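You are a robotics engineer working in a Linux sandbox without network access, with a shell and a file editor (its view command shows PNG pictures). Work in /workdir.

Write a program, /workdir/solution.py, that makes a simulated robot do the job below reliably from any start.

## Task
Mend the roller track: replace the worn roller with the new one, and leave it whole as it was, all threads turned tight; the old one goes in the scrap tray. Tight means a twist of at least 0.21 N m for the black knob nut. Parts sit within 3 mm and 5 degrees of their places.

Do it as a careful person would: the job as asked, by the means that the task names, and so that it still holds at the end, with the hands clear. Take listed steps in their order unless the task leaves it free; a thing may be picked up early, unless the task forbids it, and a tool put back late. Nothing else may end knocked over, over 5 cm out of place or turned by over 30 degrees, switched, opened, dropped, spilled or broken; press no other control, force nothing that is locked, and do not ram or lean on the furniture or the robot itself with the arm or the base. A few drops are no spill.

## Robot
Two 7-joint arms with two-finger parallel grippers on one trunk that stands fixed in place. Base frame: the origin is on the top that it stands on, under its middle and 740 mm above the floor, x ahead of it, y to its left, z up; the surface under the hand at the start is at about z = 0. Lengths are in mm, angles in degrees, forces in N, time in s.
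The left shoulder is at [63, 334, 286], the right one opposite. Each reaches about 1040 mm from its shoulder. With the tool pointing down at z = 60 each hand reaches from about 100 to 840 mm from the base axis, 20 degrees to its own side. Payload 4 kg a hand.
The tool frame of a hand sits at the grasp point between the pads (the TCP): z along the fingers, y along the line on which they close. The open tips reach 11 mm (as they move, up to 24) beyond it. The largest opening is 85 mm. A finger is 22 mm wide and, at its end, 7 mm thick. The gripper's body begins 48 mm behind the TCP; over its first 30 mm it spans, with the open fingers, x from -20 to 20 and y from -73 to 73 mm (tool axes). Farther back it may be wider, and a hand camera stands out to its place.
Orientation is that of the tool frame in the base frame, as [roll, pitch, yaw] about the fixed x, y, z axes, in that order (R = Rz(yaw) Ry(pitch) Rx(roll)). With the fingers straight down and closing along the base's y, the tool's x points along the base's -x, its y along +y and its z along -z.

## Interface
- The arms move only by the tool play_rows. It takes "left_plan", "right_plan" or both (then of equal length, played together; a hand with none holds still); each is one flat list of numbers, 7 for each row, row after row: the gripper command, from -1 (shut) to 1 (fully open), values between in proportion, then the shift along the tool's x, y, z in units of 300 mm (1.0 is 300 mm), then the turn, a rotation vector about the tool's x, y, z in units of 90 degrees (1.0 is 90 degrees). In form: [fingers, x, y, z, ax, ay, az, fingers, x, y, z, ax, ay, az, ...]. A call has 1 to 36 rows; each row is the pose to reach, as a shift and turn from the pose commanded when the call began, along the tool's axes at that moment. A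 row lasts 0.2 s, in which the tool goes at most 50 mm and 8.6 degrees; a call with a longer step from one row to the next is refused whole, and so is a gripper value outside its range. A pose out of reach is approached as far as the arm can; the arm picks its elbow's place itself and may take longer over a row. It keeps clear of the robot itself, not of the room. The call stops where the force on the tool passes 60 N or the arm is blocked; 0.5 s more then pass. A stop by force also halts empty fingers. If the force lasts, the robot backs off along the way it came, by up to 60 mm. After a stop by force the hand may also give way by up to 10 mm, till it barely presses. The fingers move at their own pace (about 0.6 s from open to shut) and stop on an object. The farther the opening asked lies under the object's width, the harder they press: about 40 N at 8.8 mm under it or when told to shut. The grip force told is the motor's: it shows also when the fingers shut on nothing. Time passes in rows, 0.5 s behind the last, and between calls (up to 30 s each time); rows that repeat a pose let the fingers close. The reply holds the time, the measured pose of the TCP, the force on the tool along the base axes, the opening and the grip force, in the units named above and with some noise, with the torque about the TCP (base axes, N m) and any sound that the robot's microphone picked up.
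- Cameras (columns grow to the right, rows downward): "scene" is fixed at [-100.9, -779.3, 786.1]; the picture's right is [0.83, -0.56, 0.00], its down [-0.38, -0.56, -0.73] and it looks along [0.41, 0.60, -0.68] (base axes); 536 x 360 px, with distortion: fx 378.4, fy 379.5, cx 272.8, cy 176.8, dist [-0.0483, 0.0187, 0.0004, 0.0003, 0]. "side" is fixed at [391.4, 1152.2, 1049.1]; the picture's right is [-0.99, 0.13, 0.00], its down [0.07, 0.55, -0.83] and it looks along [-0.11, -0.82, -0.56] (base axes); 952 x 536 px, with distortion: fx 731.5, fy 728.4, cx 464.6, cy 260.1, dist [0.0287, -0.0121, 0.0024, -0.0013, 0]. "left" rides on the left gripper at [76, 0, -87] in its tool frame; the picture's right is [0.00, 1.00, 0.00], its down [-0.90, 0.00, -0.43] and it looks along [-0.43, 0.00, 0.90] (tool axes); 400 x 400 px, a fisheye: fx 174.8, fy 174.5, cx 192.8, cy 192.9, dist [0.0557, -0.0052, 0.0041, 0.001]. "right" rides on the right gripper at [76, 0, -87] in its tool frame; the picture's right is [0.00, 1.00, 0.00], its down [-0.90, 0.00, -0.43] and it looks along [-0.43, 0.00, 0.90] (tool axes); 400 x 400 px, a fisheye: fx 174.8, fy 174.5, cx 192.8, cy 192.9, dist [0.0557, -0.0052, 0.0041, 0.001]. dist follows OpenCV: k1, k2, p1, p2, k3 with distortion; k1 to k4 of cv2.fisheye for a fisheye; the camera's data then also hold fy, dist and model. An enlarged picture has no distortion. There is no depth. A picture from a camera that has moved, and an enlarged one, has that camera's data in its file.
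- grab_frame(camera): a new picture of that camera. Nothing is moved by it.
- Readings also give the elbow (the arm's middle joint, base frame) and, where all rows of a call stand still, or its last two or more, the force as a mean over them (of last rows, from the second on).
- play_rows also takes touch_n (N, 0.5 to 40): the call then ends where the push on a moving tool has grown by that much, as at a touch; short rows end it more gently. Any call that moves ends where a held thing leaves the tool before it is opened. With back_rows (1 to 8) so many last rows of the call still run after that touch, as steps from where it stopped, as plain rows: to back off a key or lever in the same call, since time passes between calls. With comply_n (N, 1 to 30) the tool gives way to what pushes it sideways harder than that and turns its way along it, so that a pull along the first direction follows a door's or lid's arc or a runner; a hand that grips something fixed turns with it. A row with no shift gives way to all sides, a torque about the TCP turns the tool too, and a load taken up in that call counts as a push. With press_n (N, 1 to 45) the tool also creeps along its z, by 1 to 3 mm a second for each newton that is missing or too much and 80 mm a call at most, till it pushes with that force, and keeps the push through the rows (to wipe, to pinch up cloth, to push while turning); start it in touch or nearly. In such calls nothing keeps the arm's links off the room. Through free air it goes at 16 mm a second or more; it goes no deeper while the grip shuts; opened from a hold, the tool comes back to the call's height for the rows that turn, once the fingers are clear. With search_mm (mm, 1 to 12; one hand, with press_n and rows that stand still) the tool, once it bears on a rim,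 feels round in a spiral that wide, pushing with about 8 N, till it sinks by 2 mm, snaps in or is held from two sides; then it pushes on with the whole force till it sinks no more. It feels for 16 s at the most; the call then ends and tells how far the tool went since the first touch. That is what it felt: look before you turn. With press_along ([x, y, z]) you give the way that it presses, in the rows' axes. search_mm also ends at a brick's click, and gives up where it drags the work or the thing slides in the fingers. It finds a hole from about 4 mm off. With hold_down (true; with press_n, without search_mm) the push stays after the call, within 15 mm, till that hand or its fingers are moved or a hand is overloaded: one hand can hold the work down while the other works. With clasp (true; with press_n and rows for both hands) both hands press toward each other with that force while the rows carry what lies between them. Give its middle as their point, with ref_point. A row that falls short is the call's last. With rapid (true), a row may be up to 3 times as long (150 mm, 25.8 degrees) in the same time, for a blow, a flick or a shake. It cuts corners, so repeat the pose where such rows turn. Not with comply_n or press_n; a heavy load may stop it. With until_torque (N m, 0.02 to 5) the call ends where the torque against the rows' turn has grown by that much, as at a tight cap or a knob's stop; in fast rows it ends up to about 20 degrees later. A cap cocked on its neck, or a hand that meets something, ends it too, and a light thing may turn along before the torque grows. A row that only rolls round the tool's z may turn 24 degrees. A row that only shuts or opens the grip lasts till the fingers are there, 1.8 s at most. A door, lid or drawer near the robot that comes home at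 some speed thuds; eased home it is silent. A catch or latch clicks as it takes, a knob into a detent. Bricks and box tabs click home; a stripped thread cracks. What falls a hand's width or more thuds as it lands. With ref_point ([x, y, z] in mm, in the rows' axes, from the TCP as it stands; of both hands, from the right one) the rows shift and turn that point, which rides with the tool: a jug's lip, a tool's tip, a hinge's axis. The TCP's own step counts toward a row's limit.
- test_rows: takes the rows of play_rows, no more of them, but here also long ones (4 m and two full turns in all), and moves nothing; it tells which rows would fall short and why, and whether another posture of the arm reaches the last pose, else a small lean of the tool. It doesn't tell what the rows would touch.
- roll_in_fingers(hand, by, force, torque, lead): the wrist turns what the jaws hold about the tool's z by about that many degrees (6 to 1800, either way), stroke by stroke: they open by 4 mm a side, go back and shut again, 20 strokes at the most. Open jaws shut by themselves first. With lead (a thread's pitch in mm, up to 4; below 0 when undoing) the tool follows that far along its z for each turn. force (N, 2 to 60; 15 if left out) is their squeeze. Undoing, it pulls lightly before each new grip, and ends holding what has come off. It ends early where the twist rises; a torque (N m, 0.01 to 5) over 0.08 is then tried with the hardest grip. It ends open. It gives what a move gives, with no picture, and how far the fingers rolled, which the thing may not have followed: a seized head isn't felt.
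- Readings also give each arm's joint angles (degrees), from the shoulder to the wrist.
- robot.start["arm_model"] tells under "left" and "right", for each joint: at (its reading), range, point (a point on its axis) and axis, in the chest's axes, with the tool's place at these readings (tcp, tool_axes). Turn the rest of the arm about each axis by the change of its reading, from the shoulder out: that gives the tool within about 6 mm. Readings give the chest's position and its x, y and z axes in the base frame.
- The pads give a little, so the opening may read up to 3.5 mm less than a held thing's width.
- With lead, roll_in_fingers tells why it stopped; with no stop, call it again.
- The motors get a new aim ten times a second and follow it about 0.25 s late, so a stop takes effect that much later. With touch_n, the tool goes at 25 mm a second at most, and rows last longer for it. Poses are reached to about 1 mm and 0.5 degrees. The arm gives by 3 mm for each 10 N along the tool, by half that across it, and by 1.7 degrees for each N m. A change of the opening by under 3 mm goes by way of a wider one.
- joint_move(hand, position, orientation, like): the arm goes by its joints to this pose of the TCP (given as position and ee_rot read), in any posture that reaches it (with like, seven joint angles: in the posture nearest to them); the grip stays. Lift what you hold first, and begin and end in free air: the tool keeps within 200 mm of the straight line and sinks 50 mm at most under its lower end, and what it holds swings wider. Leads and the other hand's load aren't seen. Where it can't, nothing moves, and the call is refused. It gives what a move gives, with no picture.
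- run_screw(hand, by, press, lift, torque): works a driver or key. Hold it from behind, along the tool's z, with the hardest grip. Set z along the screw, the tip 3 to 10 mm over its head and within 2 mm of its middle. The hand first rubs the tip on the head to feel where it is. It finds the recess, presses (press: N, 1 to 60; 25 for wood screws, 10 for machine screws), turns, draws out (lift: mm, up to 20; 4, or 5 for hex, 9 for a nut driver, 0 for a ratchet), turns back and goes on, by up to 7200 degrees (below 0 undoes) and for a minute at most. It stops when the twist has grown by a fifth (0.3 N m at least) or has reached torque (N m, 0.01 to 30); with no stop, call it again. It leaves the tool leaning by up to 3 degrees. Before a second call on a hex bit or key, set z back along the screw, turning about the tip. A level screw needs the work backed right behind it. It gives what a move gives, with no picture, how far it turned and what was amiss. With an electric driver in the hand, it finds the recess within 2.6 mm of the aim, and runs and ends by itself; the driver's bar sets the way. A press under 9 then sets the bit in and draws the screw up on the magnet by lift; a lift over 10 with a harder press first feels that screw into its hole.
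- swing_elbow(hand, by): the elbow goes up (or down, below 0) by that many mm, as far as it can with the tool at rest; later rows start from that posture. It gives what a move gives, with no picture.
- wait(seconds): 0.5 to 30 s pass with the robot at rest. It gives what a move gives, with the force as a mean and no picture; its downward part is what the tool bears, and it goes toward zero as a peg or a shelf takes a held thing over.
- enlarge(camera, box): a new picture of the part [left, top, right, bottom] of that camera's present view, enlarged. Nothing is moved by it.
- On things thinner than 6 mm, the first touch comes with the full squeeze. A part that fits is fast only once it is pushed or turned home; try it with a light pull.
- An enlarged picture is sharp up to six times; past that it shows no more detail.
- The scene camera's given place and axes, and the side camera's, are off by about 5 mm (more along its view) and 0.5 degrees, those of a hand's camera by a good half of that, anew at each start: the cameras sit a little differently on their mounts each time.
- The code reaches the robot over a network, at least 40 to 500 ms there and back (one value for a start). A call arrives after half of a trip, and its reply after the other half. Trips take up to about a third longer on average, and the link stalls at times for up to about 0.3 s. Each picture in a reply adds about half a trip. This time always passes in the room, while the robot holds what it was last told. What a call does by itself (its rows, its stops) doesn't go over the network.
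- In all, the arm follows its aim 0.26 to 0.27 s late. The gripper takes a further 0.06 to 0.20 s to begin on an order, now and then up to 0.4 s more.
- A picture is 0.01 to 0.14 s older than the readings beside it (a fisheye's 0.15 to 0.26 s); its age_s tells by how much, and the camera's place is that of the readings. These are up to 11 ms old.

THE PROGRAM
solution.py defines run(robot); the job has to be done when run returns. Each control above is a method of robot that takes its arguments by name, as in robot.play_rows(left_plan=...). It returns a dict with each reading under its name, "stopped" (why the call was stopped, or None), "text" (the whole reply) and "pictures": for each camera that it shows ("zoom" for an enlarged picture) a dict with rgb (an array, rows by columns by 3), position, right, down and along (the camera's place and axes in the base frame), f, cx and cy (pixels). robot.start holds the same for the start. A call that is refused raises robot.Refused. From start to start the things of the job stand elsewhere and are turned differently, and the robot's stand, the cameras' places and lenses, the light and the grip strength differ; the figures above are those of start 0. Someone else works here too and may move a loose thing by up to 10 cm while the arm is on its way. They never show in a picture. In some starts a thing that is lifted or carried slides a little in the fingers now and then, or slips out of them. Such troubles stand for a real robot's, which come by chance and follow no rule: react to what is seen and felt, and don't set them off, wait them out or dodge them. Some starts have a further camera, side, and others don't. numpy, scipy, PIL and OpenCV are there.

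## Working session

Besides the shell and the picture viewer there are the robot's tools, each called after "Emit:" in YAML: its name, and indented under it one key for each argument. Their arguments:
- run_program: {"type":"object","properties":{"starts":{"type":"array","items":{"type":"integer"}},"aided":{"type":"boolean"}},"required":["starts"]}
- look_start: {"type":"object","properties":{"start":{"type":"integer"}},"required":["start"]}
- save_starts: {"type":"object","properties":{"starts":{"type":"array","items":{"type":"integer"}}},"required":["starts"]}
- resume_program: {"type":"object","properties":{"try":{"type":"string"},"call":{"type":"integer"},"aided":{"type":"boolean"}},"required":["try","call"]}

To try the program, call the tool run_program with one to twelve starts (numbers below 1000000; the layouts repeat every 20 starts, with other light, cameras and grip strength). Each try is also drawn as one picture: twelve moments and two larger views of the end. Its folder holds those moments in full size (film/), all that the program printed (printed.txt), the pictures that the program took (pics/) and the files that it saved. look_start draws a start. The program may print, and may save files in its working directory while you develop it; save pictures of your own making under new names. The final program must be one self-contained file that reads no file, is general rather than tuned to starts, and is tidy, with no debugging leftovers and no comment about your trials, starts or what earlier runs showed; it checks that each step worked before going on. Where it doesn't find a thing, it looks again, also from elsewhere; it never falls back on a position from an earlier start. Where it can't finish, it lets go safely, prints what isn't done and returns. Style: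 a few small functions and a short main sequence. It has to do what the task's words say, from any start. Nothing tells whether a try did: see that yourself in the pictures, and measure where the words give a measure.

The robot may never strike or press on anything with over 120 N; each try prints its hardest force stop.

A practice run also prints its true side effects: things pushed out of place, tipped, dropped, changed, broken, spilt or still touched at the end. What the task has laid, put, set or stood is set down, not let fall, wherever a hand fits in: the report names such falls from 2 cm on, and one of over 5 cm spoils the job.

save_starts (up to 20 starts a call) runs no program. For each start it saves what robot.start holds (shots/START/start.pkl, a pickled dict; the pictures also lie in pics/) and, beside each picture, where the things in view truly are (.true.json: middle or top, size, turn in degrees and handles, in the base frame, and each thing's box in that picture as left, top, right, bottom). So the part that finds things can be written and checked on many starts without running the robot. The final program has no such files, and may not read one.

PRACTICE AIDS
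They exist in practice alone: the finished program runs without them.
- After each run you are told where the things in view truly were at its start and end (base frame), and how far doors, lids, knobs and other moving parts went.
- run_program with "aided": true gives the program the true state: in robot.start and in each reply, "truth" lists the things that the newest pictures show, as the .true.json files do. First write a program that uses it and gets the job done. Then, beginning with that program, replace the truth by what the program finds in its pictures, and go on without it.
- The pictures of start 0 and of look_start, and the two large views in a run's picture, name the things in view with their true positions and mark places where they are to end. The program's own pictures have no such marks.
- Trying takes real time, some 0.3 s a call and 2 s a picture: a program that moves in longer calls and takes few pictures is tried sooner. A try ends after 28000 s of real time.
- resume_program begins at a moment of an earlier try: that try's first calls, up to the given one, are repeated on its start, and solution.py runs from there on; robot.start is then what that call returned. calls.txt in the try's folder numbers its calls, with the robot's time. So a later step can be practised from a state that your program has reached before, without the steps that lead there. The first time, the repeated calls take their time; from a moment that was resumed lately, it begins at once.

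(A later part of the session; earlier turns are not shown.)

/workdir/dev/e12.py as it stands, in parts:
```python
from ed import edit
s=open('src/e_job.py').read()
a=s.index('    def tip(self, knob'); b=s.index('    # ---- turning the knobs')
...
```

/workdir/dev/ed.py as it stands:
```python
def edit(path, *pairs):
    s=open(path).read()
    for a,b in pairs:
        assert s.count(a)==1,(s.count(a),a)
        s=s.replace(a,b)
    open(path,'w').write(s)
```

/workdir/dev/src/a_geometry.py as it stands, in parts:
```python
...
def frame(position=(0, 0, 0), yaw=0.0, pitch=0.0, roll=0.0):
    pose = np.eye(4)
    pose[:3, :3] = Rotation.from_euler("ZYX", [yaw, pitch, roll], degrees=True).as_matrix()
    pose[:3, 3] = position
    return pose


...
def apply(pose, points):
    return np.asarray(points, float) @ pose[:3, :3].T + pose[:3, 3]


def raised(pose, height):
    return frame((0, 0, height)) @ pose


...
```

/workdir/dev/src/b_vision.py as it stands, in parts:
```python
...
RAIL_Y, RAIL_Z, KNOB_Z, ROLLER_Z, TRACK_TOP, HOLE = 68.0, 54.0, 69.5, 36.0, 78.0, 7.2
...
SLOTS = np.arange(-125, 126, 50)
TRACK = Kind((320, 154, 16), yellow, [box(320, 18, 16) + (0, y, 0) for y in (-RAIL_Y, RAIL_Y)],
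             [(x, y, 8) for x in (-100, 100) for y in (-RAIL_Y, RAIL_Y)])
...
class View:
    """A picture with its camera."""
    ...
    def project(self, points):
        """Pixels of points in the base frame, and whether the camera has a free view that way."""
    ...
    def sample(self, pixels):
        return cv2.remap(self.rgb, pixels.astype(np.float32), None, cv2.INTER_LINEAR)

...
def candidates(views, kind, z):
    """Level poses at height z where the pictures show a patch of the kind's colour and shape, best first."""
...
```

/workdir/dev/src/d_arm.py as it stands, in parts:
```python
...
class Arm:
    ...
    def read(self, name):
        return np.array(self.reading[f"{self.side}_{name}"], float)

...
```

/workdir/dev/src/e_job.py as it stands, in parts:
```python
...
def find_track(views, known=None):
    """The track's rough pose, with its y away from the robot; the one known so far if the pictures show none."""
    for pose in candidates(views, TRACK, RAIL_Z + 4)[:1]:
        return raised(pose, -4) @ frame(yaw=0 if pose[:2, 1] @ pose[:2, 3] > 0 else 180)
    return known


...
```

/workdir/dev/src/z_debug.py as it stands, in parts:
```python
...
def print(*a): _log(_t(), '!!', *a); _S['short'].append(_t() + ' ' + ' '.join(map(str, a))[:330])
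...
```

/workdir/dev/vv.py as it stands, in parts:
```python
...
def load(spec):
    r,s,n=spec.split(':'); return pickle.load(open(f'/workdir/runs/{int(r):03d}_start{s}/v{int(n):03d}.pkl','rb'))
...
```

View /tmp/a.png

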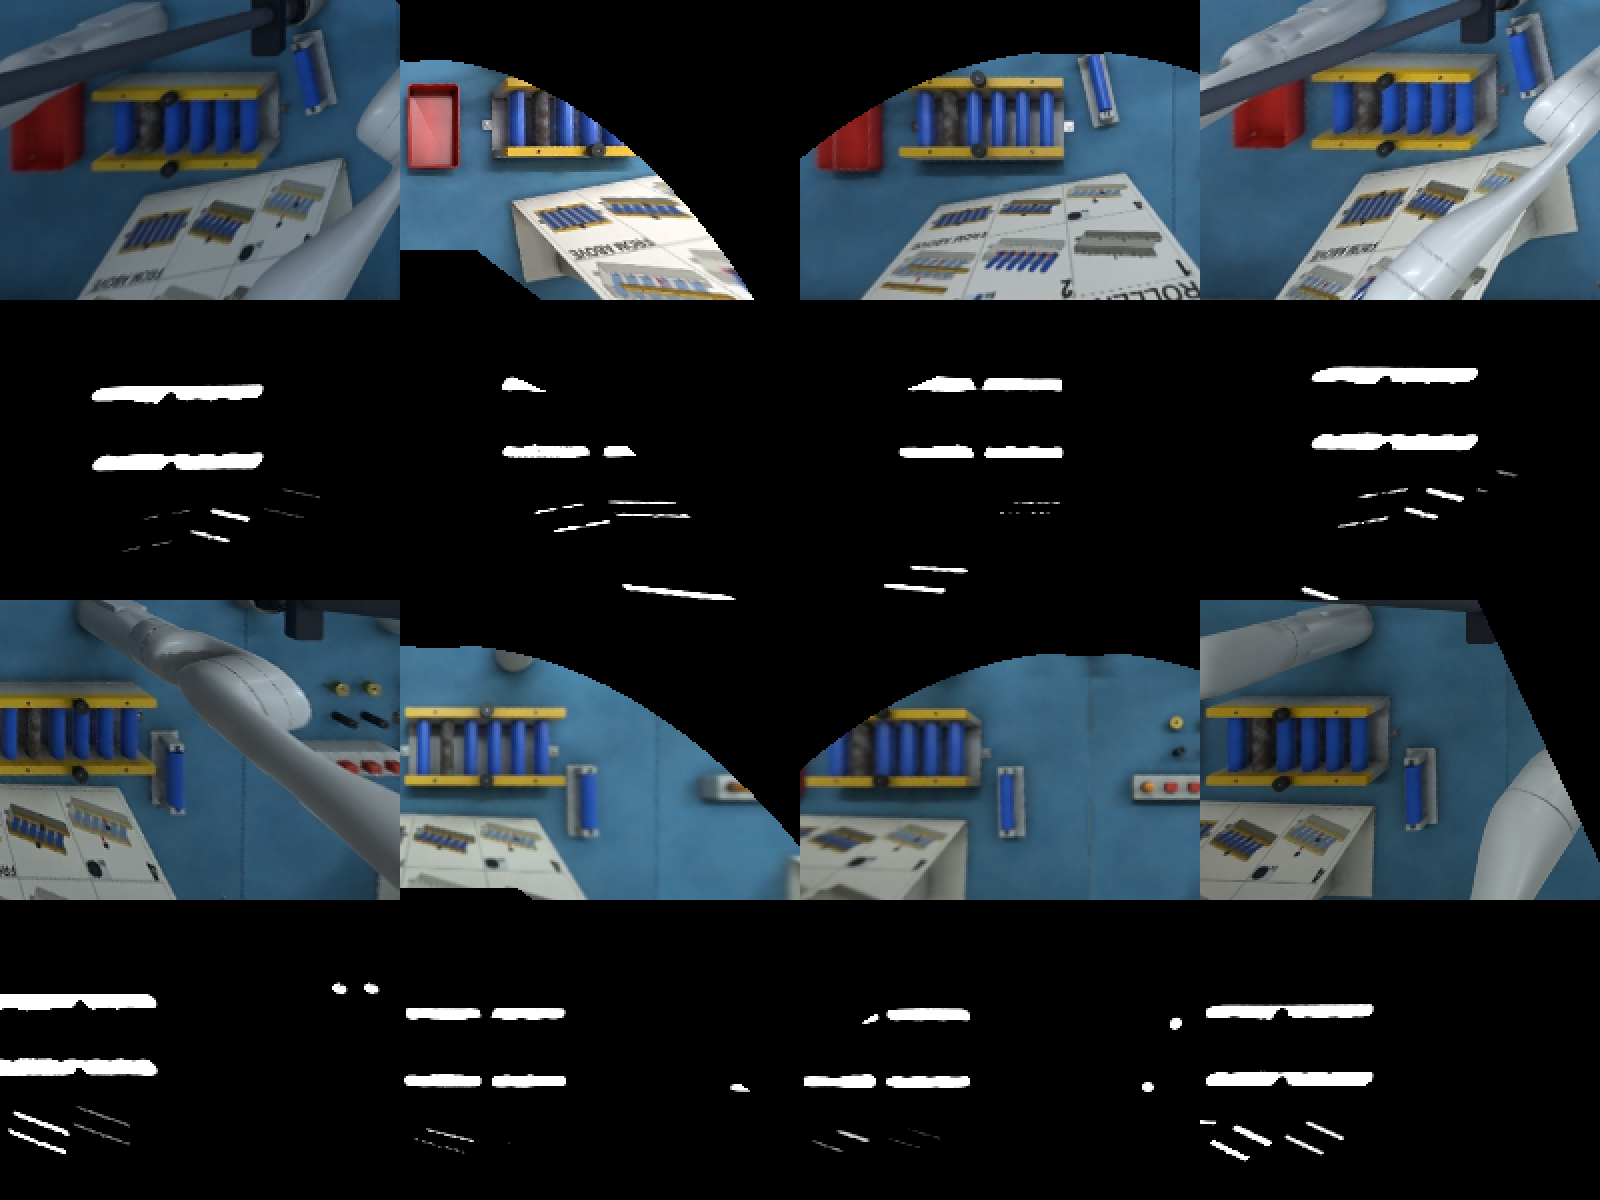

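```bash
cd /workdir/dev; cat > ft.py <<'E'
import sys,pickle,json,glob,os,numpy as np,cv2
exec(open('src/a_geometry.py').read()+open('src/b_vision.py').read())
def share_of(colour, views, points):
    shares = [colour(view.sample(pixels[None]))[0][seen] for view in views for pixels, seen in [view.project(points)]]
    return np.concatenate([*shares, [0.5]]).mean()
def truth(s):
    R={}
    for f in glob.glob(f'../shots/{s}/pics/*.true.json'):
        for t in json.load(open(f))['things']:
            if t['name']=='guide rail': R[tuple(t['centre'])]=1
    return np.mean(list(R),axis=0) if len(R)==2 else None
def likeness(view,pose):
    rails=[(x,y,4) for x in range(-150,151,10) for y in (-RAIL_Y,RAIL_Y)]
    rollers=[(x,y,-12) for x in SLOTS for y in range(-40,41,10)]
    return share_of(yellow,[view],apply(pose,rails))*share_of(blue,[view],apply(pose,rollers))
for s in sys.argv[1:]:
    st=pickle.load(open(f'../shots/{s}/start.pkl','rb')); T=truth(s); R=[]
    for n,p in st['pictures'].items():
        v=View(p)
        for k,c in enumerate(candidates([v],TRACK,RAIL_Z+4)[:4]): R.append((likeness(v,c),np.linalg.norm((c[:3,3]-T)[:2]),n,k))
    R.sort(reverse=True)
    good=[r for r in R if r[1]<60]; bad=[r for r in R if r[1]>=60]
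    print(s,'best %.2f err %3.0f %s#%d'%R[0],'| good',' '.join('%.2f(%s#%d)'%(r[0],r[2],r[3]) for r in good),'| bad',' '.join('%.2f(%d %s#%d)'%r for r in bad[:2]))
E
(python3 ft.py 607 $(seq 1000 1039) > /tmp/ft1.txt &  python3 ft.py $(seq 1040 1079) > /tmp/ft2.txt; wait); cat /tmp/ft1.txt /tmp/ft2.txt
```

```text
607 best 0.77 err  11 left#0 | good 0.77(left#0) 0.76(scene#0) 0.76(side#0) 0.65(right#1) | bad 0.40(70 right#0) 0.30(138 scene#1)
1000 best 0.77 err   6 scene#0 | good 0.77(scene#0) 0.77(left#0) 0.76(side#0) 0.76(right#0) | bad 0.27(146 side#1) 0.27(162 scene#2)
1001 best 0.82 err   2 left#1 | good 0.82(left#1) 0.76(scene#0) 0.76(right#0) 0.70(side#0) | bad 0.25(160 left#2) 0.21(180 right#3)
1002 best 0.76 err   6 scene#0 | good 0.76(scene#0) 0.75(right#0) 0.74(side#0) 0.74(left#0) | bad 0.29(154 side#1) 0.24(162 left#1)
1003 best 0.76 err   4 left#0 | good 0.76(left#0) 0.76(right#0) 0.70(scene#0) 0.69(side#0) | bad 0.23(160 left#1) 0.17(164 right#1)
1004 best 0.90 err   8 left#3 | good 0.90(left#3) 0.78(scene#0) 0.64(side#0) 0.61(right#2) | bad 0.29(148 scene#1) 0.16(88 right#0)
1005 best 0.88 err   6 left#0 | good 0.88(left#0) 0.77(scene#0) 0.76(right#0) 0.75(side#0) | bad 0.31(166 side#1) 0.27(166 left#3)
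1006 best 0.78 err  15 scene#0 | good 0.78(scene#0) 0.76(left#0) 0.76(right#0) 0.61(side#0) | bad 0.25(174 scene#1) 0.25(154 left#1)
1007 best 0.77 err   4 scene#0 | good 0.77(scene#0) 0.77(left#0) 0.61(side#0) 0.56(right#2) | bad 0.27(154 left#1) 0.10(86 right#0)
1008 best 0.79 err  10 scene#0 | good 0.79(scene#0) 0.74(left#0) 0.74(side#0) 0.68(right#0) | bad 0.20(162 left#2) 0.18(154 side#2)
1009 best 0.76 err   2 right#0 | good 0.76(right#0) 0.76(side#0) 0.75(scene#0) | bad 0.26(158 side#1) 0.11(166 right#1)
1010 best 0.78 err   3 side#0 | good 0.78(side#0) 0.77(left#0) 0.76(scene#0) 0.55(right#2) | bad 0.29(158 left#1) 0.27(146 scene#1)
1011 best 0.76 err  12 scene#0 | good 0.76(scene#0) 0.76(side#0) 0.76(left#0) 0.75(right#0) | bad 0.28(160 left#1) 0.27(164 scene#2)
1012 best 0.78 err   2 scene#0 | good 0.78(scene#0) 0.77(left#0) 0.76(right#0) 0.73(side#0) | bad 0.24(164 left#1) 0.18(156 side#1)
1013 best 0.75 err   2 right#0 | good 0.75(right#0) 0.70(scene#0) 0.62(side#0) 0.58(left#0) 0.44(side#1) | bad 0.23(158 left#2) 0.19(154 scene#1)
1014 best 0.77 err   2 right#0 | good 0.77(right#0) 0.76(scene#0) 0.76(left#0) 0.68(side#0) | bad 0.28(158 scene#1) 0.26(158 left#1)
1015 best 0.77 err  12 side#0 | good 0.77(side#0) 0.77(left#0) 0.75(right#0) 0.75(scene#0) | bad 0.35(150 scene#1) 0.30(158 left#1)
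1016 best 0.77 err   6 side#0 | good 0.77(side#0) 0.75(scene#0) 0.73(right#0) 0.72(left#0) | bad 0.28(148 scene#1) 0.15(156 right#2)
1017 best 0.76 err   8 scene#0 | good 0.76(scene#0) 0.76(right#0) 0.54(side#0) 0.52(left#0) | bad 0.43(70 side#1) 0.28(154 side#2)
1018 best 0.82 err   6 left#0 | good 0.82(left#0) 0.77(right#0) 0.76(scene#0) 0.75(side#0) | bad 0.23(158 left#2) 0.20(182 side#3)
1019 best 0.76 err   6 side#0 | good 0.76(side#0) 0.76(right#0) 0.75(scene#0) 0.75(left#0) | bad 0.48(70 left#1) 0.27(162 side#1)
1020 best 0.76 err   6 left#0 | good 0.76(left#0) 0.76(scene#0) 0.74(right#0) 0.69(side#0) | bad 0.27(166 scene#1) 0.25(166 left#1)
1021 best 0.77 err   4 left#0 | good 0.77(left#0) 0.76(scene#0) 0.74(right#0) 0.70(side#0) | bad 0.25(160 left#1) 0.17(160 side#1)
1022 best 0.76 err  10 left#0 | good 0.76(left#0) 0.76(right#0) 0.75(scene#0) 0.73(side#0) | bad 0.30(162 scene#1) 0.27(154 left#1)
1023 best 0.77 err   0 right#0 | good 0.77(right#0) 0.76(scene#0) 0.75(left#0) 0.74(side#0) | bad 0.19(176 right#2) 0.18(156 side#1)
1024 best 0.78 err  12 scene#0 | good 0.78(scene#0) 0.77(side#0) 0.76(left#0) 0.62(right#0) 0.39(right#2) | bad 0.30(160 side#1) 0.30(160 left#1)
1025 best 0.78 err  17 scene#0 | good 0.78(scene#0) 0.76(left#0) 0.74(right#0) 0.69(side#0) | bad 0.30(150 left#1) 0.17(166 scene#1)
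1026 best 0.77 err   8 right#0 | good 0.77(right#0) 0.75(left#0) 0.73(side#0) 0.55(scene#0) | bad 0.27(154 side#1) 0.26(158 left#1)
1027 best 0.77 err   4 scene#0 | good 0.77(scene#0) 0.76(left#0) 0.74(side#0) | bad 0.27(154 side#1) 0.20(162 left#1)
1028 best 0.77 err   2 left#0 | good 0.77(left#0) 0.76(right#0) 0.75(scene#0) 0.74(side#0) | bad 0.28(142 scene#1) 0.27(162 left#1)
1029 best 0.77 err   8 scene#0 | good 0.77(scene#0) 0.77(right#0) 0.76(side#0) 0.75(left#0) | bad 0.26(158 left#1) 0.26(162 side#1)
1030 best 0.77 err   6 scene#0 | good 0.77(scene#0) 0.77(left#0) 0.76(right#0) 0.75(side#0) | bad 0.27(158 scene#1) 0.27(166 left#1)
1031 best 0.77 err   7 scene#0 | good 0.77(scene#0) 0.76(right#0) 0.76(left#0) 0.75(side#0) | bad 0.27(156 left#1) 0.27(152 scene#2)
1032 best 0.78 err   4 left#1 | good 0.78(left#1) 0.77(side#0) 0.75(scene#0) | bad 0.44(72 right#0) 0.28(156 scene#1)
1033 best 0.80 err   2 left#0 | good 0.80(left#0) 0.78(scene#0) 0.76(side#0) 0.76(right#0) | bad 0.25(158 left#1) 0.18(158 side#1)
1034 best 0.77 err  11 left#0 | good 0.77(left#0) 0.76(right#0) 0.75(scene#0) 0.66(side#0) | bad 0.27(166 scene#1) 0.25(170 left#1)
1035 best 0.77 err   3 right#0 | good 0.77(right#0) 0.76(scene#0) 0.76(left#0) 0.74(side#0) | bad 0.29(166 left#1) 0.21(178 right#2)
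1036 best 0.77 err  12 scene#0 | good 0.77(scene#0) 0.74(side#0) 0.73(left#0) 0.54(right#2) | bad 0.33(68 right#3) 0.26(160 side#1)
1037 best 0.79 err   2 left#0 | good 0.79(left#0) 0.78(scene#0) 0.76(side#0) 0.67(right#0) | bad 0.26(146 left#1) 0.19(190 side#2)
1038 best 0.76 err   8 scene#0 | good 0.76(scene#0) 0.74(left#0) 0.73(right#0) 0.61(side#0) | bad 0.28(150 side#1) 0.26(154 left#1)
1039 best 0.80 err   6 left#0 | good 0.80(left#0) 0.75(scene#0) 0.75(right#0) 0.73(side#0) | bad 0.26(162 side#1) 0.25(146 left#1)
1040 best 0.76 err   6 scene#0 | good 0.76(scene#0) 0.76(left#0) 0.76(right#0) 0.74(side#0) | bad 0.18(154 side#1) 0.17(166 right#1)
1041 best 0.77 err  10 scene#0 | good 0.77(scene#0) 0.76(right#0) 0.75(side#0) 0.46(left#1) | bad 0.27(152 scene#2) 0.25(164 left#2)
1042 best 0.77 err   6 left#0 | good 0.77(left#0) 0.75(side#0) 0.75(scene#0) 0.75(right#0) | bad 0.27(166 side#1) 0.27(162 left#1)
1043 best 0.78 err   0 scene#0 | good 0.78(scene#0) 0.77(side#0) 0.76(right#0) 0.70(left#0) | bad 0.26(172 side#2) 0.26(156 scene#1)
1044 best 0.75 err   4 left#0 | good 0.75(left#0) 0.73(side#0) 0.72(right#0) 0.61(scene#0) 0.46(scene#1) | bad 0.26(164 left#1) 0.18(156 side#1)
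1045 best 0.77 err  14 scene#0 | good 0.77(scene#0) 0.77(left#0) 0.76(right#0) 0.75(side#0) | bad 0.28(158 left#1) 0.20(174 side#2)
1046 best 0.77 err   3 left#0 | good 0.77(left#0) 0.76(right#0) 0.72(scene#0) 0.72(side#0) | bad 0.26(158 side#1) 0.22(178 right#2)
1047 best 0.78 err  10 scene#0 | good 0.78(scene#0) 0.75(side#0) 0.75(right#0) 0.10(left#2) 0.04(left#3) | bad 0.27(154 scene#1) 0.18(154 side#1)
1048 best 0.77 err   2 left#0 | good 0.77(left#0) 0.76(scene#0) 0.76(side#0) 0.75(right#0) | bad 0.30(158 left#1) 0.29(154 side#1)
1049 best 0.79 err   2 left#0 | good 0.79(left#0) 0.78(scene#0) 0.76(side#0) 0.75(right#0) | bad 0.27(166 side#1) 0.26(146 left#1)
1050 best 0.78 err  10 scene#0 | good 0.78(scene#0) 0.76(left#0) 0.76(side#0) 0.75(right#0) | bad 0.32(162 left#1) 0.27(158 scene#1)
1051 best 0.77 err   4 left#0 | good 0.77(left#0) 0.76(right#0) 0.76(scene#0) 0.74(side#0) | bad 0.27(160 left#2) 0.18(156 side#2)
1052 best 0.77 err   6 scene#0 | good 0.77(scene#0) 0.77(left#0) 0.77(right#0) 0.58(side#0) | bad 0.27(160 scene#1) 0.23(164 left#1)
1053 best 0.80 err   7 left#0 | good 0.80(left#0) 0.76(scene#0) 0.76(right#0) 0.68(side#0) | bad 0.27(158 side#1) 0.24(162 left#2)
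1054 best 0.76 err   7 scene#0 | good 0.76(scene#0) 0.76(left#0) 0.76(side#0) 0.70(right#0) | bad 0.27(158 scene#1) 0.25(158 left#1)
1055 best 0.77 err  14 scene#0 | good 0.77(scene#0) 0.76(left#0) 0.73(right#0) 0.73(side#0) | bad 0.29(166 left#1) 0.18(158 side#1)
1056 best 0.76 err   0 scene#0 | good 0.76(scene#0) 0.76(left#0) 0.74(side#0) | bad 0.27(156 scene#1) 0.26(156 side#1)
1057 best 0.80 err   2 left#0 | good 0.80(left#0) 0.77(scene#0) 0.76(right#0) 0.58(side#0) | bad 0.43(70 side#1) 0.27(146 side#2)
1058 best 0.80 err  10 left#0 | good 0.80(left#0) 0.76(right#0) 0.76(scene#0) 0.76(side#0) | bad 0.21(158 left#2) 0.19(158 side#1)
1059 best 0.76 err   3 right#0 | good 0.76(right#0) 0.76(scene#0) 0.76(side#0) | bad 0.27(162 side#1) 0.21(90 left#0)
1060 best 0.77 err   3 left#0 | good 0.77(left#0) 0.77(scene#0) 0.73(side#0) 0.73(right#0) | bad 0.27(142 scene#1) 0.26(158 left#1)
1061 best 0.82 err   8 left#1 | good 0.82(left#1) 0.77(right#0) 0.76(scene#0) 0.73(side#0) | bad 0.28(152 scene#2) 0.24(164 left#2)
1062 best 0.77 err  10 scene#0 | good 0.77(scene#0) 0.76(left#0) 0.76(right#0) 0.76(side#0) | bad 0.27(158 left#1) 0.26(154 side#1)
1063 best 0.78 err   4 left#0 | good 0.78(left#0) 0.78(scene#0) 0.75(side#0) 0.74(right#0) | bad 0.25(160 left#2) 0.17(168 right#1)
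1064 best 0.78 err  20 scene#0 | good 0.78(scene#0) 0.76(left#0) 0.75(right#0) 0.75(side#0) | bad 0.29(124 scene#1) 0.28(160 left#1)
1065 best 0.78 err   3 scene#0 | good 0.78(scene#0) 0.77(left#0) 0.77(side#0) 0.76(right#0) | bad 0.31(158 scene#1) 0.29(162 left#1)
1066 best 0.76 err  10 scene#0 | good 0.76(scene#0) 0.76(right#0) 0.74(side#0) 0.74(left#0) | bad 0.28(142 side#1) 0.25(158 left#1)
1067 best 0.75 err   2 left#0 | good 0.75(left#0) 0.75(scene#0) 0.74(side#0) 0.72(right#0) | bad 0.18(158 side#1) 0.16(150 right#1)
1068 best 0.85 err   4 left#1 | good 0.85(left#1) 0.76(right#0) 0.76(scene#0) 0.63(side#0) 0.52(left#3) | bad 0.17(158 right#2) 0.01(132 right#3)
1069 best 0.74 err   4 side#0 | good 0.74(side#0) 0.73(right#0) 0.55(scene#0) | bad 0.27(146 scene#1) 0.19(150 side#1)
1070 best 0.76 err   6 scene#0 | good 0.76(scene#0) 0.75(left#0) 0.67(right#0) 0.58(side#0) | bad 0.23(190 scene#2) 0.20(70 side#1)
1071 best 0.76 err   2 left#0 | good 0.76(left#0) 0.76(scene#0) 0.76(right#0) 0.74(side#0) | bad 0.27(164 left#1) 0.18(160 side#2)
1072 best 0.77 err   2 left#0 | good 0.77(left#0) 0.76(scene#0) 0.76(right#0) 0.63(side#0) | bad 0.29(156 scene#1) 0.25(164 left#1)
1073 best 0.80 err  11 left#3 | good 0.80(left#3) 0.77(right#0) 0.76(scene#0) 0.76(side#0) | bad 0.52(66 left#0) 0.37(70 left#1)
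1074 best 0.76 err   4 left#0 | good 0.76(left#0) 0.76(scene#0) 0.75(right#0) 0.74(side#0) | bad 0.28(166 side#1) 0.26(154 left#1)
1075 best 0.77 err   6 right#0 | good 0.77(right#0) 0.76(scene#0) 0.76(left#0) 0.74(side#0) | bad 0.35(150 side#1) 0.30(158 left#1)
1076 best 0.78 err   4 scene#0 | good 0.78(scene#0) 0.77(right#0) 0.76(left#0) 0.54(side#1) 0.53(side#0) | bad 0.25(164 scene#2) 0.13(168 right#2)
1077 best 0.76 err   4 scene#0 | good 0.76(scene#0) 0.75(left#0) 0.74(side#0) 0.72(right#1) | bad 0.27(150 left#1) 0.26(158 side#1)
1078 best 0.77 err   6 left#0 | good 0.77(left#0) 0.77(scene#0) 0.76(side#0) 0.56(right#0) | bad 0.26(154 left#1) 0.25(166 side#1)
1079 best 0.92 err   8 left#3 | good 0.92(left#3) 0.78(scene#0) 0.76(side#0) 0.76(right#0) | bad 0.26(162 side#1) 0.21(82 left#0)
```

```bash
cd /workdir/dev; cat ed.py; cat > e13.py <<'E'
from ed import edit
edit('src/e_job.py',
('''    """The track's rough pose, with its y away from the robot; the one known so far if the pictures show none."""
    for pose in candidates(views, TRACK, RAIL_Z + 4)[:1]:
        return raised(pose, -4) @ frame(yaw=0 if pose[:2, 1] @ pose[:2, 3] > 0 else 180)
    return known
''','''    """The rough pose of yellow rails with blue rollers between them, y away from the robot; else the known one.

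    Each picture is judged by itself, since the cameras disagree by more than a rail's width.
    """
    rails = [(x, y, 8) for x in range(-150, 151, 10) for y in (-RAIL_Y, RAIL_Y)]
    rollers = [(x, y, -8) for x in SLOTS for y in range(-40, 41, 10)]
    found = [(0.4, known)]
    for view in views:
        for pose in candidates([view], TRACK, RAIL_Z + 4)[:1]:
            pose = raised(pose, -4) @ frame(yaw=0 if pose[:2, 1] @ pose[:2, 3] > 0 else 180)
            found += [(share_of(yellow, [view], apply(pose, rails)) * share_of(blue, [view], apply(pose, rollers)), pose)]
    return max(found, key=lambda entry: entry[0])[1]
'''))
E
python3 e13.py; grep -n '!!\|##' ../runs/034_start609/log.txt | cut -c1-200 | head -50
```

```text
def edit(path, *pairs):
    s=open(path).read()
    for a,b in pairs:
        assert s.count(a)==1,(s.count(a),a)
        s=s.replace(a,b)
    open(path,'w').write(s)
36: 391.4 ## DROP far knob row 3 at [ 306.9 -324.2  100.   126.4    0.    -0. ]
37: 395.9 ## LANDED [([276.0, -349.0, 12.0], -40.0, 0), ([171.0, -7.0, 8.0], -68.0, 0)]
38: 395.9 !! Trouble: dropped.
57: 467.0 !! Trouble: the far knob was not found.
122: 705.0 ## DROP worn roller row 7 at [ 250.6 -682.6  100.     0.1    0.    -0. ]
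124: 709.8 ## LANDED [([250.0, -682.0, 18.0], -89.0, 90)]
125: 709.8 !! Trouble: dropped.
150: 766.0 ## DROP new roller row 17 at [ 240.6 -485.5  100.     0.2    0.    -0. ]
151: 772.6 ## LANDED [([241.0, -485.0, 36.0], -90.0, 90), ([240.0, -535.0, 36.0], -90.0, 90)]
152: 772.6 !! Trouble: dropped.
236:1054.0 !! Trouble: the far knob is no longer where it was.
260:1139.4 !! Trouble: the far knob is no longer where it was.
288:1258.9 !! Trouble: the far knob is no longer where it was.
316:1374.0 !! Trouble: the far knob is no longer where it was.
333:1440.9 !! Trouble: the far knob is no longer where it was.
363:1573.4 !! Trouble: the far knob did not come up.
380:1638.1 !! Trouble: the far knob is no longer where it was.
408:1759.2 !! Trouble: the far knob is no longer where it was.
436:1876.9 !! Trouble: the far knob is no longer where it was.
465:2005.5 !! Trouble: the far knob is not in the fingers.
467:2008.6 !! Stopped, as a step went wrong again and again. Not done: screw on the far knob, screw on the near knob.
```

```bash
cd /workdir/dev; L=../runs/034_start619/log.txt; grep -n '!!\|##' $L | cut -c1-200 | head -20; grep -v ' twist \|take_posture.*True\|until_torque' $L | awk '/> scrap/{f=1} f' | cut -c1-250 | head -70
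```

```text
23: 260.7 ## DROP near knob row 1 at [ 221.8 -381.8  100.    34.9    0.    -0. ]
24: 264.6 ## LANDED [([221.0, -378.0, 70.0], 24.0, 0), ([358.0, -410.0, 70.0], -90.0, 0)]
25: 264.6 !! Trouble: dropped.
64: 459.1 ## DROP far knob row 9 at [ 353.1 -139.9  100.    96.6    0.    -0. ]
66: 464.6 ## LANDED [([334.0, -146.0, 12.0], -22.0, 156), ([217.0, -128.0, 8.0], 21.0, 0)]
67: 464.6 !! Trouble: dropped.
128: 648.4 ## DROP worn roller row 3 at [ 294.7 -569.1  100.     0.1    0.    -0. ]
129: 652.3 ## LANDED [([313.0, -640.0, 14.0], -88.0, 90)]
130: 652.3 !! Trouble: dropped.
146: 687.0 !! Trouble: the worn roller is not in the fingers.
174: 788.1 !! Trouble: the worn roller is not in the tray.
202: 889.2 !! Trouble: the worn roller is not in the tray.
222: 962.7 !! Trouble: the worn roller is not in the fingers.
250:1053.9 !! Trouble: the worn roller is not in the tray.
278:1146.5 !! Trouble: the worn roller is not in the tray.
307:1244.4 !! Trouble: the worn roller is not in the tray.
332:1330.8 !! Trouble: the scrap tray was not found.
357:1418.0 !! Trouble: the scrap tray was not found.
359:1421.7 !! Stopped, as a step went wrong again and again. Not done: scrap the worn roller, put in the new roller, put in the far rail, put in the near rail, screw on the far knob, screw on the near
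 632.7 > scrap worn roller 
 632.7   fit v047 scrap tray guess [ 302.5 -709.5   17.5    0.1    0.     0. ] -> [ 302.  -709.8   17.5   -0.1    0.     0. ] sup 0.61 ('TRUE', [300.0, -710.0, 18.0], -90.0, 0) 
 632.7   locate scrap tray 3 fits -> [ 302.  -709.8   17.5   -0.1    0.     0. ] ('TRUE', [300.0, -710.0, 18.0], -90.0, 0)
 637.9   choose worn roller pick [ 290.4 -484.7   51.5    0.2    0.    -0. ] place [ 302.  -709.8   33.    -0.1    0.    -0. ] target [ 302.  -709.8   17.5   -0.1    0.     0. ]
 643.9    f 13 ['touch_n'] [ 290.4 -484.5   51.2    0.2    0.2    0. ] lag [-0.  -0.2  0.3] F [-0.3, 1.6, 1.3] Tz 0.01 gap 38.2 0.1 J [-39  27  -6 137  10  17  24]  
 648.4    f 13 ['touch_n'] [ 291.1 -485.   116.     0.2    0.     0. ] lag [-0.7  0.3 -0.5] F [1.1, 0.2, 0.1] Tz 0.0 gap 28.0 35.7 J [-43  16 -11 132   6  32  28]  
 648.4 ## DROP worn roller row 3 at [ 294.7 -569.1  100.     0.1    0.    -0. ]
 652.3 ## LANDED [([313.0, -640.0, 14.0], -88.0, 90)]
 652.3 !! Trouble: dropped.
 652.3 > recover  
 654.5 > survey  {'wide': False}
 665.5   fit v050 worn roller guess [ 295.8 -570.   101.1    0.2    0.     0. ] -> [ 293.1 -596.9  101.1    0.8    0.     0. ] sup 0.13 ('TRUE', [313.0, -640.0, 14.0], -88.0, 90) 
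 665.5   locate worn roller 11 fits -> [ 313.8 -638.6   14.     1.6    0.     0. ] ('TRUE', [313.0, -640.0, 14.0], -88.0, 90)
 665.5 > scrap worn roller 
 665.5   fit v050 scrap tray guess [ 302.  -709.8   17.5   -0.1    0.     0. ] -> [ 302.2 -710.5   17.5    0.7    0.     0. ] sup 0.64 None 
 665.5   locate scrap tray 3 fits -> [ 302.2 -710.5   17.5    0.7    0.     0. ] None
 679.3   choose worn roller pick [ 313.8 -638.6   29.5    1.6    0.    -0. ] place [ 302.2 -710.5   33.     0.7    0.    -0. ] target [ 302.2 -710.5   17.5    0.7    0.     0. ]
 682.0   fit v051 worn roller guess [ 313.8 -638.6   14.     1.6    0.     0. ] -> [ 311.9 -640.    14.     2.2    0.     0. ] sup 0.75 ('TRUE', [313.0, -640.0, 14.0], -88.0, 90) 
 682.0   locate worn roller 1 fits -> [ 311.9 -640.    14.     2.2    0.     0. ] ('TRUE', [313.0, -640.0, 14.0], -88.0, 90)
 687.0    f 18 ['touch_n'] [ 311.1 -638.7   57.5    2.3    0.    -0. ] lag [  0.8  -1.3 -28. ] F [-0.5, 0.7, 3.5] Tz -0.02 gap 37.8 0.2 J [-50  34   2 115  -2  32  55] stopped in row 14 (right hand): the force on the tool changed by as much as was as
 687.0 !! Trouble: the worn roller is not in the fingers.
 687.0 > recover  
 689.3 > survey  {'wide': True}
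 733.1   fit v058 worn roller guess [ 311.9 -640.    14.     2.2    0.     0. ] -> [ 313.7 -638.6   14.     2.2    0.     0. ] sup 0.63 ('TRUE', [313.0, -640.0, 14.0], -88.0, 90) 
 733.1   locate worn roller 11 fits -> [ 313.8 -637.5   18.     1.8    0.     0. ] ('TRUE', [313.0, -640.0, 14.0], -88.0, 90)
 733.1 > scrap worn roller 
 733.1   fit v058 scrap tray guess [ 302.2 -710.5   17.5    0.7    0.     0. ] -> [ 301.2 -710.5   17.5    0.7    0.     0. ] sup 0.63 None 
 733.1   locate scrap tray 3 fits -> [ 301.2 -710.5   17.5    0.7    0.     0. ] None
 754.6   choose worn roller pick [ 313.8 -637.5   33.5 -178.2    0.    -0. ] place [ 301.2 -710.5   33.  -179.3    0.    -0. ] target [ 301.2 -710.5   17.5 -179.3    0.     0. ]
 757.4   fit v059 worn roller guess [ 313.8 -637.5   18.     1.8    0.     0. ] -> [ 311.7 -640.8   18.     1.6    0.     0. ] sup 0.79 ('TRUE', [313.0, -640.0, 14.0], -88.0, 90) 
 757.4   locate worn roller 1 fits -> [ 311.7 -640.8   18.     1.6    0.     0. ] ('TRUE', [313.0, -640.0, 14.0], -88.0, 90)
 762.8    f 17 ['touch_n'] [ 311.4 -640.4   33.4 -178.2    0.    -0.1] lag [ 0.3 -0.4  0.1] F [-1.0, -0.4, 0.2] Tz 0.0 gap 37.8 0.3 J [ -49   37    3  115   -4   28 -124]  
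 772.5    f 17 ['touch_n'] [ 311.1 -641.1  114.5 -178.2    0.    -0.2] lag [0.6 0.3 1. ] F [-0.3, 0.2, -2.5] Tz -0.01 gap 30.3 35.6 J [ -49   27    3  112   -2   42 -125]  
 774.3   fit v060 scrap tray guess [ 301.2 -710.5   17.5    0.7    0.     0. ] -> [ 313.8 -709.1   17.5    5.3    0.     0. ] sup 0.00 ('TRUE', [288.0, -777.0, 98.0], -89.0, 0) 
 774.3   locate scrap tray 6 fits -> None None
 785.4    f 30 ['touch_n'] [ 301.3 -710.8   33.9 -179.3    0.     0.1] lag [-0.1  0.3 -5.9] F [-1.2, 0.2, -0.9] Tz 0.06 gap 30.3 36.0 J [ -56   41    3  105   -4   34 -118] stopped in row 30 (right hand): the force on the tool changed by as much as w
 785.4   lower  True
 788.1   deliver  sunk -0.9
 788.1   fit v061 scrap tray guess [ 301.2 -710.5   17.5    0.7    0.     0. ] -> [ 288.4 -710.7   17.5    1.     0.     0. ] sup 0.00 ('TRUE', [289.0, -778.0, 18.0], -89.0, 0) 
 788.1   locate scrap tray 3 fits -> [ 289.7 -776.8   17.5    0.8    0.     0. ] ('TRUE', [289.0, -778.0, 18.0], -89.0, 0)
 788.1 !! Trouble: the worn roller is not in the tray.
 788.1 > recover  
 791.2 > survey  {'wide': True}
 839.2   fit v068 worn roller guess [ 301.2 -710.5   17.5 -179.3    0.     0. ] -> [ 303.3 -707.8   17.5 -179.6    0.     0. ] sup 0.69 ('TRUE', [303.0, -709.0, 14.0], -89.0, 90) 
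 839.2   locate worn roller 11 fits -> [ 303.3 -708.3   14.  -179.6    0.     0. ] ('TRUE', [303.0, -709.0, 14.0], -89.0, 90)
 839.2 > scrap worn roller 
 839.2   fit v068 scrap tray guess [ 301.2 -710.5   17.5    0.7    0.     0. ] -> [ 291.4 -777.5   17.5    1.2    0.     0. ] sup 0.70 None 
 839.2   locate scrap tray 3 fits -> [ 291.4 -777.5   17.5    1.2    0.     0. ] None
 855.7   choose worn roller pick [ 303.3 -708.3   29.5    0.4    0.    -0. ] place [ 291.4 -777.5   33.     1.2    0.    -0. ] target [ 291.4 -777.5   17.5    1.2    0.     0. ]
 858.6   fit v069 worn roller guess [ 303.3 -708.3   14.  -179.6    0.     0. ] -> [ 302.3 -709.3   14.  -178.4    0.     0. ] sup 0.86 ('TRUE', [303.0, -709.0, 14.0], -89.0, 90) 
 858.6   locate worn roller 1 fits -> [ 302.3 -709.3   14.  -178.4    0.     0. ] ('TRUE', [303.0, -709.0, 14.0], -89.0, 90)
 864.2    f 18 ['touch_n'] [ 301.7 -708.6   28.6    1.5   -0.1    0.2] lag [ 0.6 -0.7  0.9] F [-0.7, 0.0, 0.1] Tz 0.01 gap 38.6 0.0 J [-52  42   9 106 -11  34  69]  
 874.0    f 18 ['touch_n'] [ 302.2 -709.3  115.1    1.4    0.1    0. ] lag [0.1 0.  0.4] F [0.8, 0.3, -2.5] Tz 0.03 gap 30.3 36.0 J [-50  32  11 102  -8  47  66]  
 875.9   fit v070 scrap tray guess [ 291.4 -777.5   17.5    1.2    0.     0. ] -> [ 276.4 -771.1   17.5    4.9    0.     0. ] sup 0.03 ('TRUE', [280.0, -846.0, 103.0], -89.0, 0) 
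 875.9   locate scrap tray 5 fits -> None None
 886.5    f 30 ['touch_n'] [ 291.5 -777.5   30.1    0.9    0.1   -0. ] lag [-0.1  0.  -2.1] F [0.2, 0.9, 2.3] Tz -0.02 gap 30.3 35.9 J [-57  46   9  94 -10  41  72]  
 886.5   lower  True
 889.2   deliver  sunk 2.9
 889.2   fit v071 scrap tray guess [ 291.4 -777.5   17.5    1.2    0.     0. ] -> [ 277.9 -777.7   17.5    1.1    0.     0. ] sup 0.00 ('TRUE', [279.0, -845.0, 18.0], -89.0, 0) 
 889.2   locate scrap tray 3 fits -> [ 279.  -843.8   17.5    1.2    0.     0. ] ('TRUE', [279.0, -845.0, 18.0], -89.0, 0)
 889.2 !! Trouble: the worn roller is not in the tray.
 889.2 > recover  
 892.0 > survey  {'wide': True}
 936.3   fit v078 worn roller guess [ 291.4 -777.5   17.5    1.2    0.     0. ] -> [ 293.6 -775.5   17.5    1.2    0.     0. ] sup 0.75 ('TRUE', [292.0, -776.0, 14.0], -89.0, 90) 
 936.3   locate worn roller 1 fits -> [ 293.6 -775.5   17.5    1.2    0.     0. ] ('TRUE', [292.0, -776.0, 14.0], -89.0, 90)
 936.3 > scrap worn roller 
 936.3   fit v078 scrap tray guess [ 291.4 -777.5   17.5    1.2    0.     0. ] -> [ 281.2 -843.3   17.5    1.3    0.     0. ] sup 0.71 None 
 936.3   locate scrap tray 1 fits -> [ 281.2 -843.3   17.5    1.3    0.     0. ] None
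 944.9   choose worn roller pick [ 293.6 -775.5   33.  -178.8    0.    -0. ] place [ 281.2 -843.3   33.  -178.7    0.    -0. ] target [ 281.2 -843.3   17.5 -178.7    0.     0. ]
 947.7   fit v079 worn roller guess [ 293.6 -775.5   17.5    1.2    0.     0. ] -> [ 290.4 -776.1   17.5    1.1    0.     0. ] sup 0.64 ('TRUE', [292.0, -776.0, 14.0], -89.0, 90) 
```

```bash
cd /workdir/dev; for s in 600 616 602 614 603; do echo == $s; L=../runs/034_start$s/log.txt; grep  '!!\|##' $L | cut -c1-170 | head -14; done; echo; cat ../runs/03[234]*/log.txt ../runs/02[5-8]*/log.txt 2>/dev/null | grep -o "gap [0-9.]* 3[0-9.]*\|gap [0-9.]* 4[0-9.]*" | awk '{print int($2*2)/2}' | sort -n | uniq -c
```

```text
== 600
 561.7 ## DROP new roller row 15 at [ 290.3 -285.1  100.    -0.3    0.    -0. ]
 568.2 ## LANDED [([290.0, -285.0, 36.0], -90.0, 90), ([290.0, -335.0, 36.0], -90.0, 90)]
 568.2 !! Trouble: dropped.
 885.0 ## DROP near knob row 5 at [ 222.2 -152.8  100.    59.7    0.    -0. ]
 888.9 ## LANDED [([314.0, -155.0, 12.0], -105.0, 0), ([358.0, -210.0, 69.0], -101.0, 0)]
 888.9 !! Trouble: dropped.
 950.9 !! Trouble: the near knob was not found.
1051.1 !! Trouble: the near knob was not found.
1123.3 !! Trouble: the near knob is not in the fingers.
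1220.2 !! Trouble: the near knob was not found.
1292.8 !! Trouble: the near knob is not in the fingers.
1387.9 !! Trouble: the near knob was not found.
1490.6 !! Trouble: the near knob was not found.
1597.8 !! Trouble: the near knob was not found.
== 616
 294.3 ## DROP far knob row 6 at [306.5  46.6 100.  142.2   0.   -0. ]
 299.1 ## LANDED [([304.0, 40.0, 70.0], -73.0, 0), ([101.0, 100.0, 8.0], -93.0, 0)]
 299.1 !! Trouble: dropped.
 421.0 !! Trouble: the arm did not get where it was sent.
 512.9 ## DROP worn roller row 4 at [ 245.8 -248.   100.    -0.1    0.    -0. ]
 517.0 ## LANDED [([243.0, -255.0, 14.0], -89.0, 90)]
 517.0 !! Trouble: dropped.
 604.4 ## DROP new roller row 4 at [165.2 106.4 100.    0.5   0.   -0. ]
 608.3 ## LANDED [([179.0, 167.0, 14.0], 100.0, 90), ([240.0, 65.0, 36.0], -90.0, 90)]
 608.3 !! Trouble: dropped.
 800.9 ## DROP far knob row 5 at [307.   26.7 100.   59.5   0.   -0. ]
 804.9 ## LANDED [([200.0, 44.0, 17.0], 119.0, 90), ([101.0, 100.0, 8.0], -93.0, 0)]
 804.9 !! Trouble: dropped.
 866.0 !! Trouble: the far knob was not found.
== 602
 163.4 ## DROP near knob row 4 at [ 153.3   87.5  100.  -175.7    0.    -0. ]
 167.7 ## LANDED [([152.0, 91.0, 8.0], -25.0, 0), ([358.0, -10.0, 70.0], -90.0, 0)]
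 167.7 !! Trouble: dropped.
 290.5 ## DROP far knob row 2 at [358.1 -33.3 100.  171.2   0.   -0. ]
 294.2 ## LANDED [([359.0, -35.0, 70.0], -28.0, 0), ([152.0, 91.0, 8.0], -25.0, 0)]
 294.2 !! Trouble: dropped.
 495.1 ## DROP worn roller row 1 at [ 291.3 -114.   100.    -0.3    0.    -0. ]
 498.2 ## LANDED [([291.0, -117.0, 57.0], -90.0, 90)]
 498.2 !! Trouble: dropped.
 580.3 !! Trouble: the worn roller is not in the fingers.
 703.1 !! Trouble: the worn roller is not in the fingers.
 815.9 !! Trouble: the worn roller is not in the fingers.
 932.2 !! Trouble: the worn roller is not in the fingers.
1049.2 !! Trouble: the worn roller is not in the fingers.
== 614
 394.6 ## DROP far knob row 12 at [304.6  31.1 100.  136.5   0.   -0. ]
 401.1 ## LANDED [([303.0, 34.0, 8.0], -11.0, 0), ([159.0, -20.0, 8.0], -112.0, 0)]
 401.1 !! Trouble: dropped.
 550.1 ## DROP worn roller row 4 at [ 246.2 -498.1  100.     0.2    0.    -0. ]
 554.3 ## LANDED [([243.0, -505.0, 14.0], -88.0, 90)]
 554.3 !! Trouble: dropped.
 658.7 ## DROP new roller row 5 at [ 297.2 -186.   100.    -3.9    0.    -0. ]
 663.0 ## LANDED [([289.0, -218.0, 62.0], 60.0, 88), ([240.0, -185.0, 36.0], -90.0, 90)]
 663.0 !! Trouble: dropped.
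 693.5 !! Trouble: the new roller is no longer where it was.
 786.9 !! Trouble: the new roller is not in the fingers.
 862.6 !! Trouble: the new roller is no longer where it was.
 933.7 !! Trouble: the new roller is no longer where it was.
1014.9 !! Trouble: the new roller is no longer where it was.
== 603
 301.5 ## DROP far knob row 3 at [ 306.8   30.   100.  -174.9    0.    -0. ]
 305.9 ## LANDED [([366.0, 48.0, 8.0], -53.0, 180), ([220.0, 172.0, 8.0], -93.0, 0)]
 305.9 !! Trouble: dropped.
 653.6 !! Trouble: the far knob is not in the fingers.
 690.7 !! Trouble: the far knob is not in the fingers.
 761.3 !! Trouble: the far knob is not in the fingers.
 831.4 !! Trouble: the far knob is not in the fingers.
 998.1 !! Trouble: the far knob was upside down.

      5 0
     49 17.5
     41 18
     82 25.5
    199 26
     41 26.5
     73 27
    208 27.5
     61 28
      1 28.5
      1 29
     10 30
```

```bash
cd /workdir/runs; cat */log.txt | grep -o "stopped in row [0-9]* ([a-z]* hand): .*" | cut -d: -f2 | cut -c1-60 | sort | uniq -c; grep -l "DROP" */log.txt | cut -d_ -f1 | sort -u | tr '\n' ' '; echo; grep -H "slip\|left the\|lost\|no longer h" */log.txt | cut -c1-260 | grep -v '!!' | head -40
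```

```text
    104  it sank and bears again, or is held from two sides; the com
      4  the arm was blocked (forearm on something outside); the com
      1  the arm was blocked (hand on something outside); the comman
      3  the arm was blocked (upper arm on something outside); the c
      8  the arm was blocked; the commanded pose is now the measured
    746  the force on the tool changed by as much as was asked; the 
      7  the held thing left the tool; the commanded pose is now the
     85  the torque grew by the amount asked; the commanded pose is 
022 030 034 
019_start13/log.txt: 984.3    f 19 ['touch_n'] [ 285.7 -171.8   60.    15.    25.1   -0. ] lag [ 0.6  0.5 60.9] F [-1.3, 1.0, -1.0] Tz -0.01 gap 0.1 35.0 J [ 21  38 -11 115   0  52 -16] stopped in row 8 (right hand): the held thing left the tool; the commanded
019_start4/log.txt: 486.6    f 21 [] [ 315.7 -460.6  118.7  -90.3    0.2    0. ] lag [-227.7 -207.4    0.8] F [-0.1, -0.4, 1.0] Tz 0.01 gap 0.0 33.8 J [-29  16  -2 131   1  34 -64] stopped in row 10 (right hand): the held thing left the tool; the commanded pos
022_start214/log.txt:1133.0    f 19 ['touch_n'] [  75.7 -704.5  104.1  -90.3   -0.    -0.2] lag [-0.2  0.5 15.4] F [-0.3, -0.4, 0.7] Tz 0.01 gap 0.3 30.4 J [-85  26   3 117  -2  37   0] stopped in row 18 (right hand): the held thing left the tool; the commande
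031_start500/log.txt:1341.7    f 3 ['press_n', 'press_along', 'search_mm'] [ 231.6 -213.7  102.7  -60.1   25.     0.2] lag [-5.8  1.7  3.5] F [-0.3, 0.6, 0.2] Tz 0.01 gap 0.0 37.7 J [  7  19   9 143 -41  39 -22] stopped in row 3 (right hand): the held thing le
032_start502/log.txt:1277.7    f 19 ['touch_n'] [ 354.8 -464.6   82.3   74.7    0.    -0. ] lag [-0.2  0.5 36.2] F [-0.4, -0.2, 0.3] Tz -0.03 gap 0.0 26.9 J [-26  25  -1 127   1  28  98] stopped in row 13 (right hand): the held thing left the tool; the command
034_start609/log.txt:1573.4    f 19 ['touch_n'] [ 240.1 -228.2   33.5   96.7   32.1    0.1] lag [-1.9  1.  87.3] F [-0.5, 0.0, 0.4] Tz 0.01 gap 0.2 35.8 J [ 64  40   8 133  26  36  15] stopped in row 3 (right hand): the held thing left the tool; the commanded 
034_start616/log.txt: 421.0    f 31 [] [ 360.4 -457.1  119.    83.3   -0.4    0.1] lag [ -56.4 -102.9    0.5] F [-0.6, -0.1, 0.6] Tz 0.01 gap 0.0 31.7 J [-23  20   0 124  -1  36 107] stopped in row 20 (right hand): the held thing left the tool; the commanded p
```

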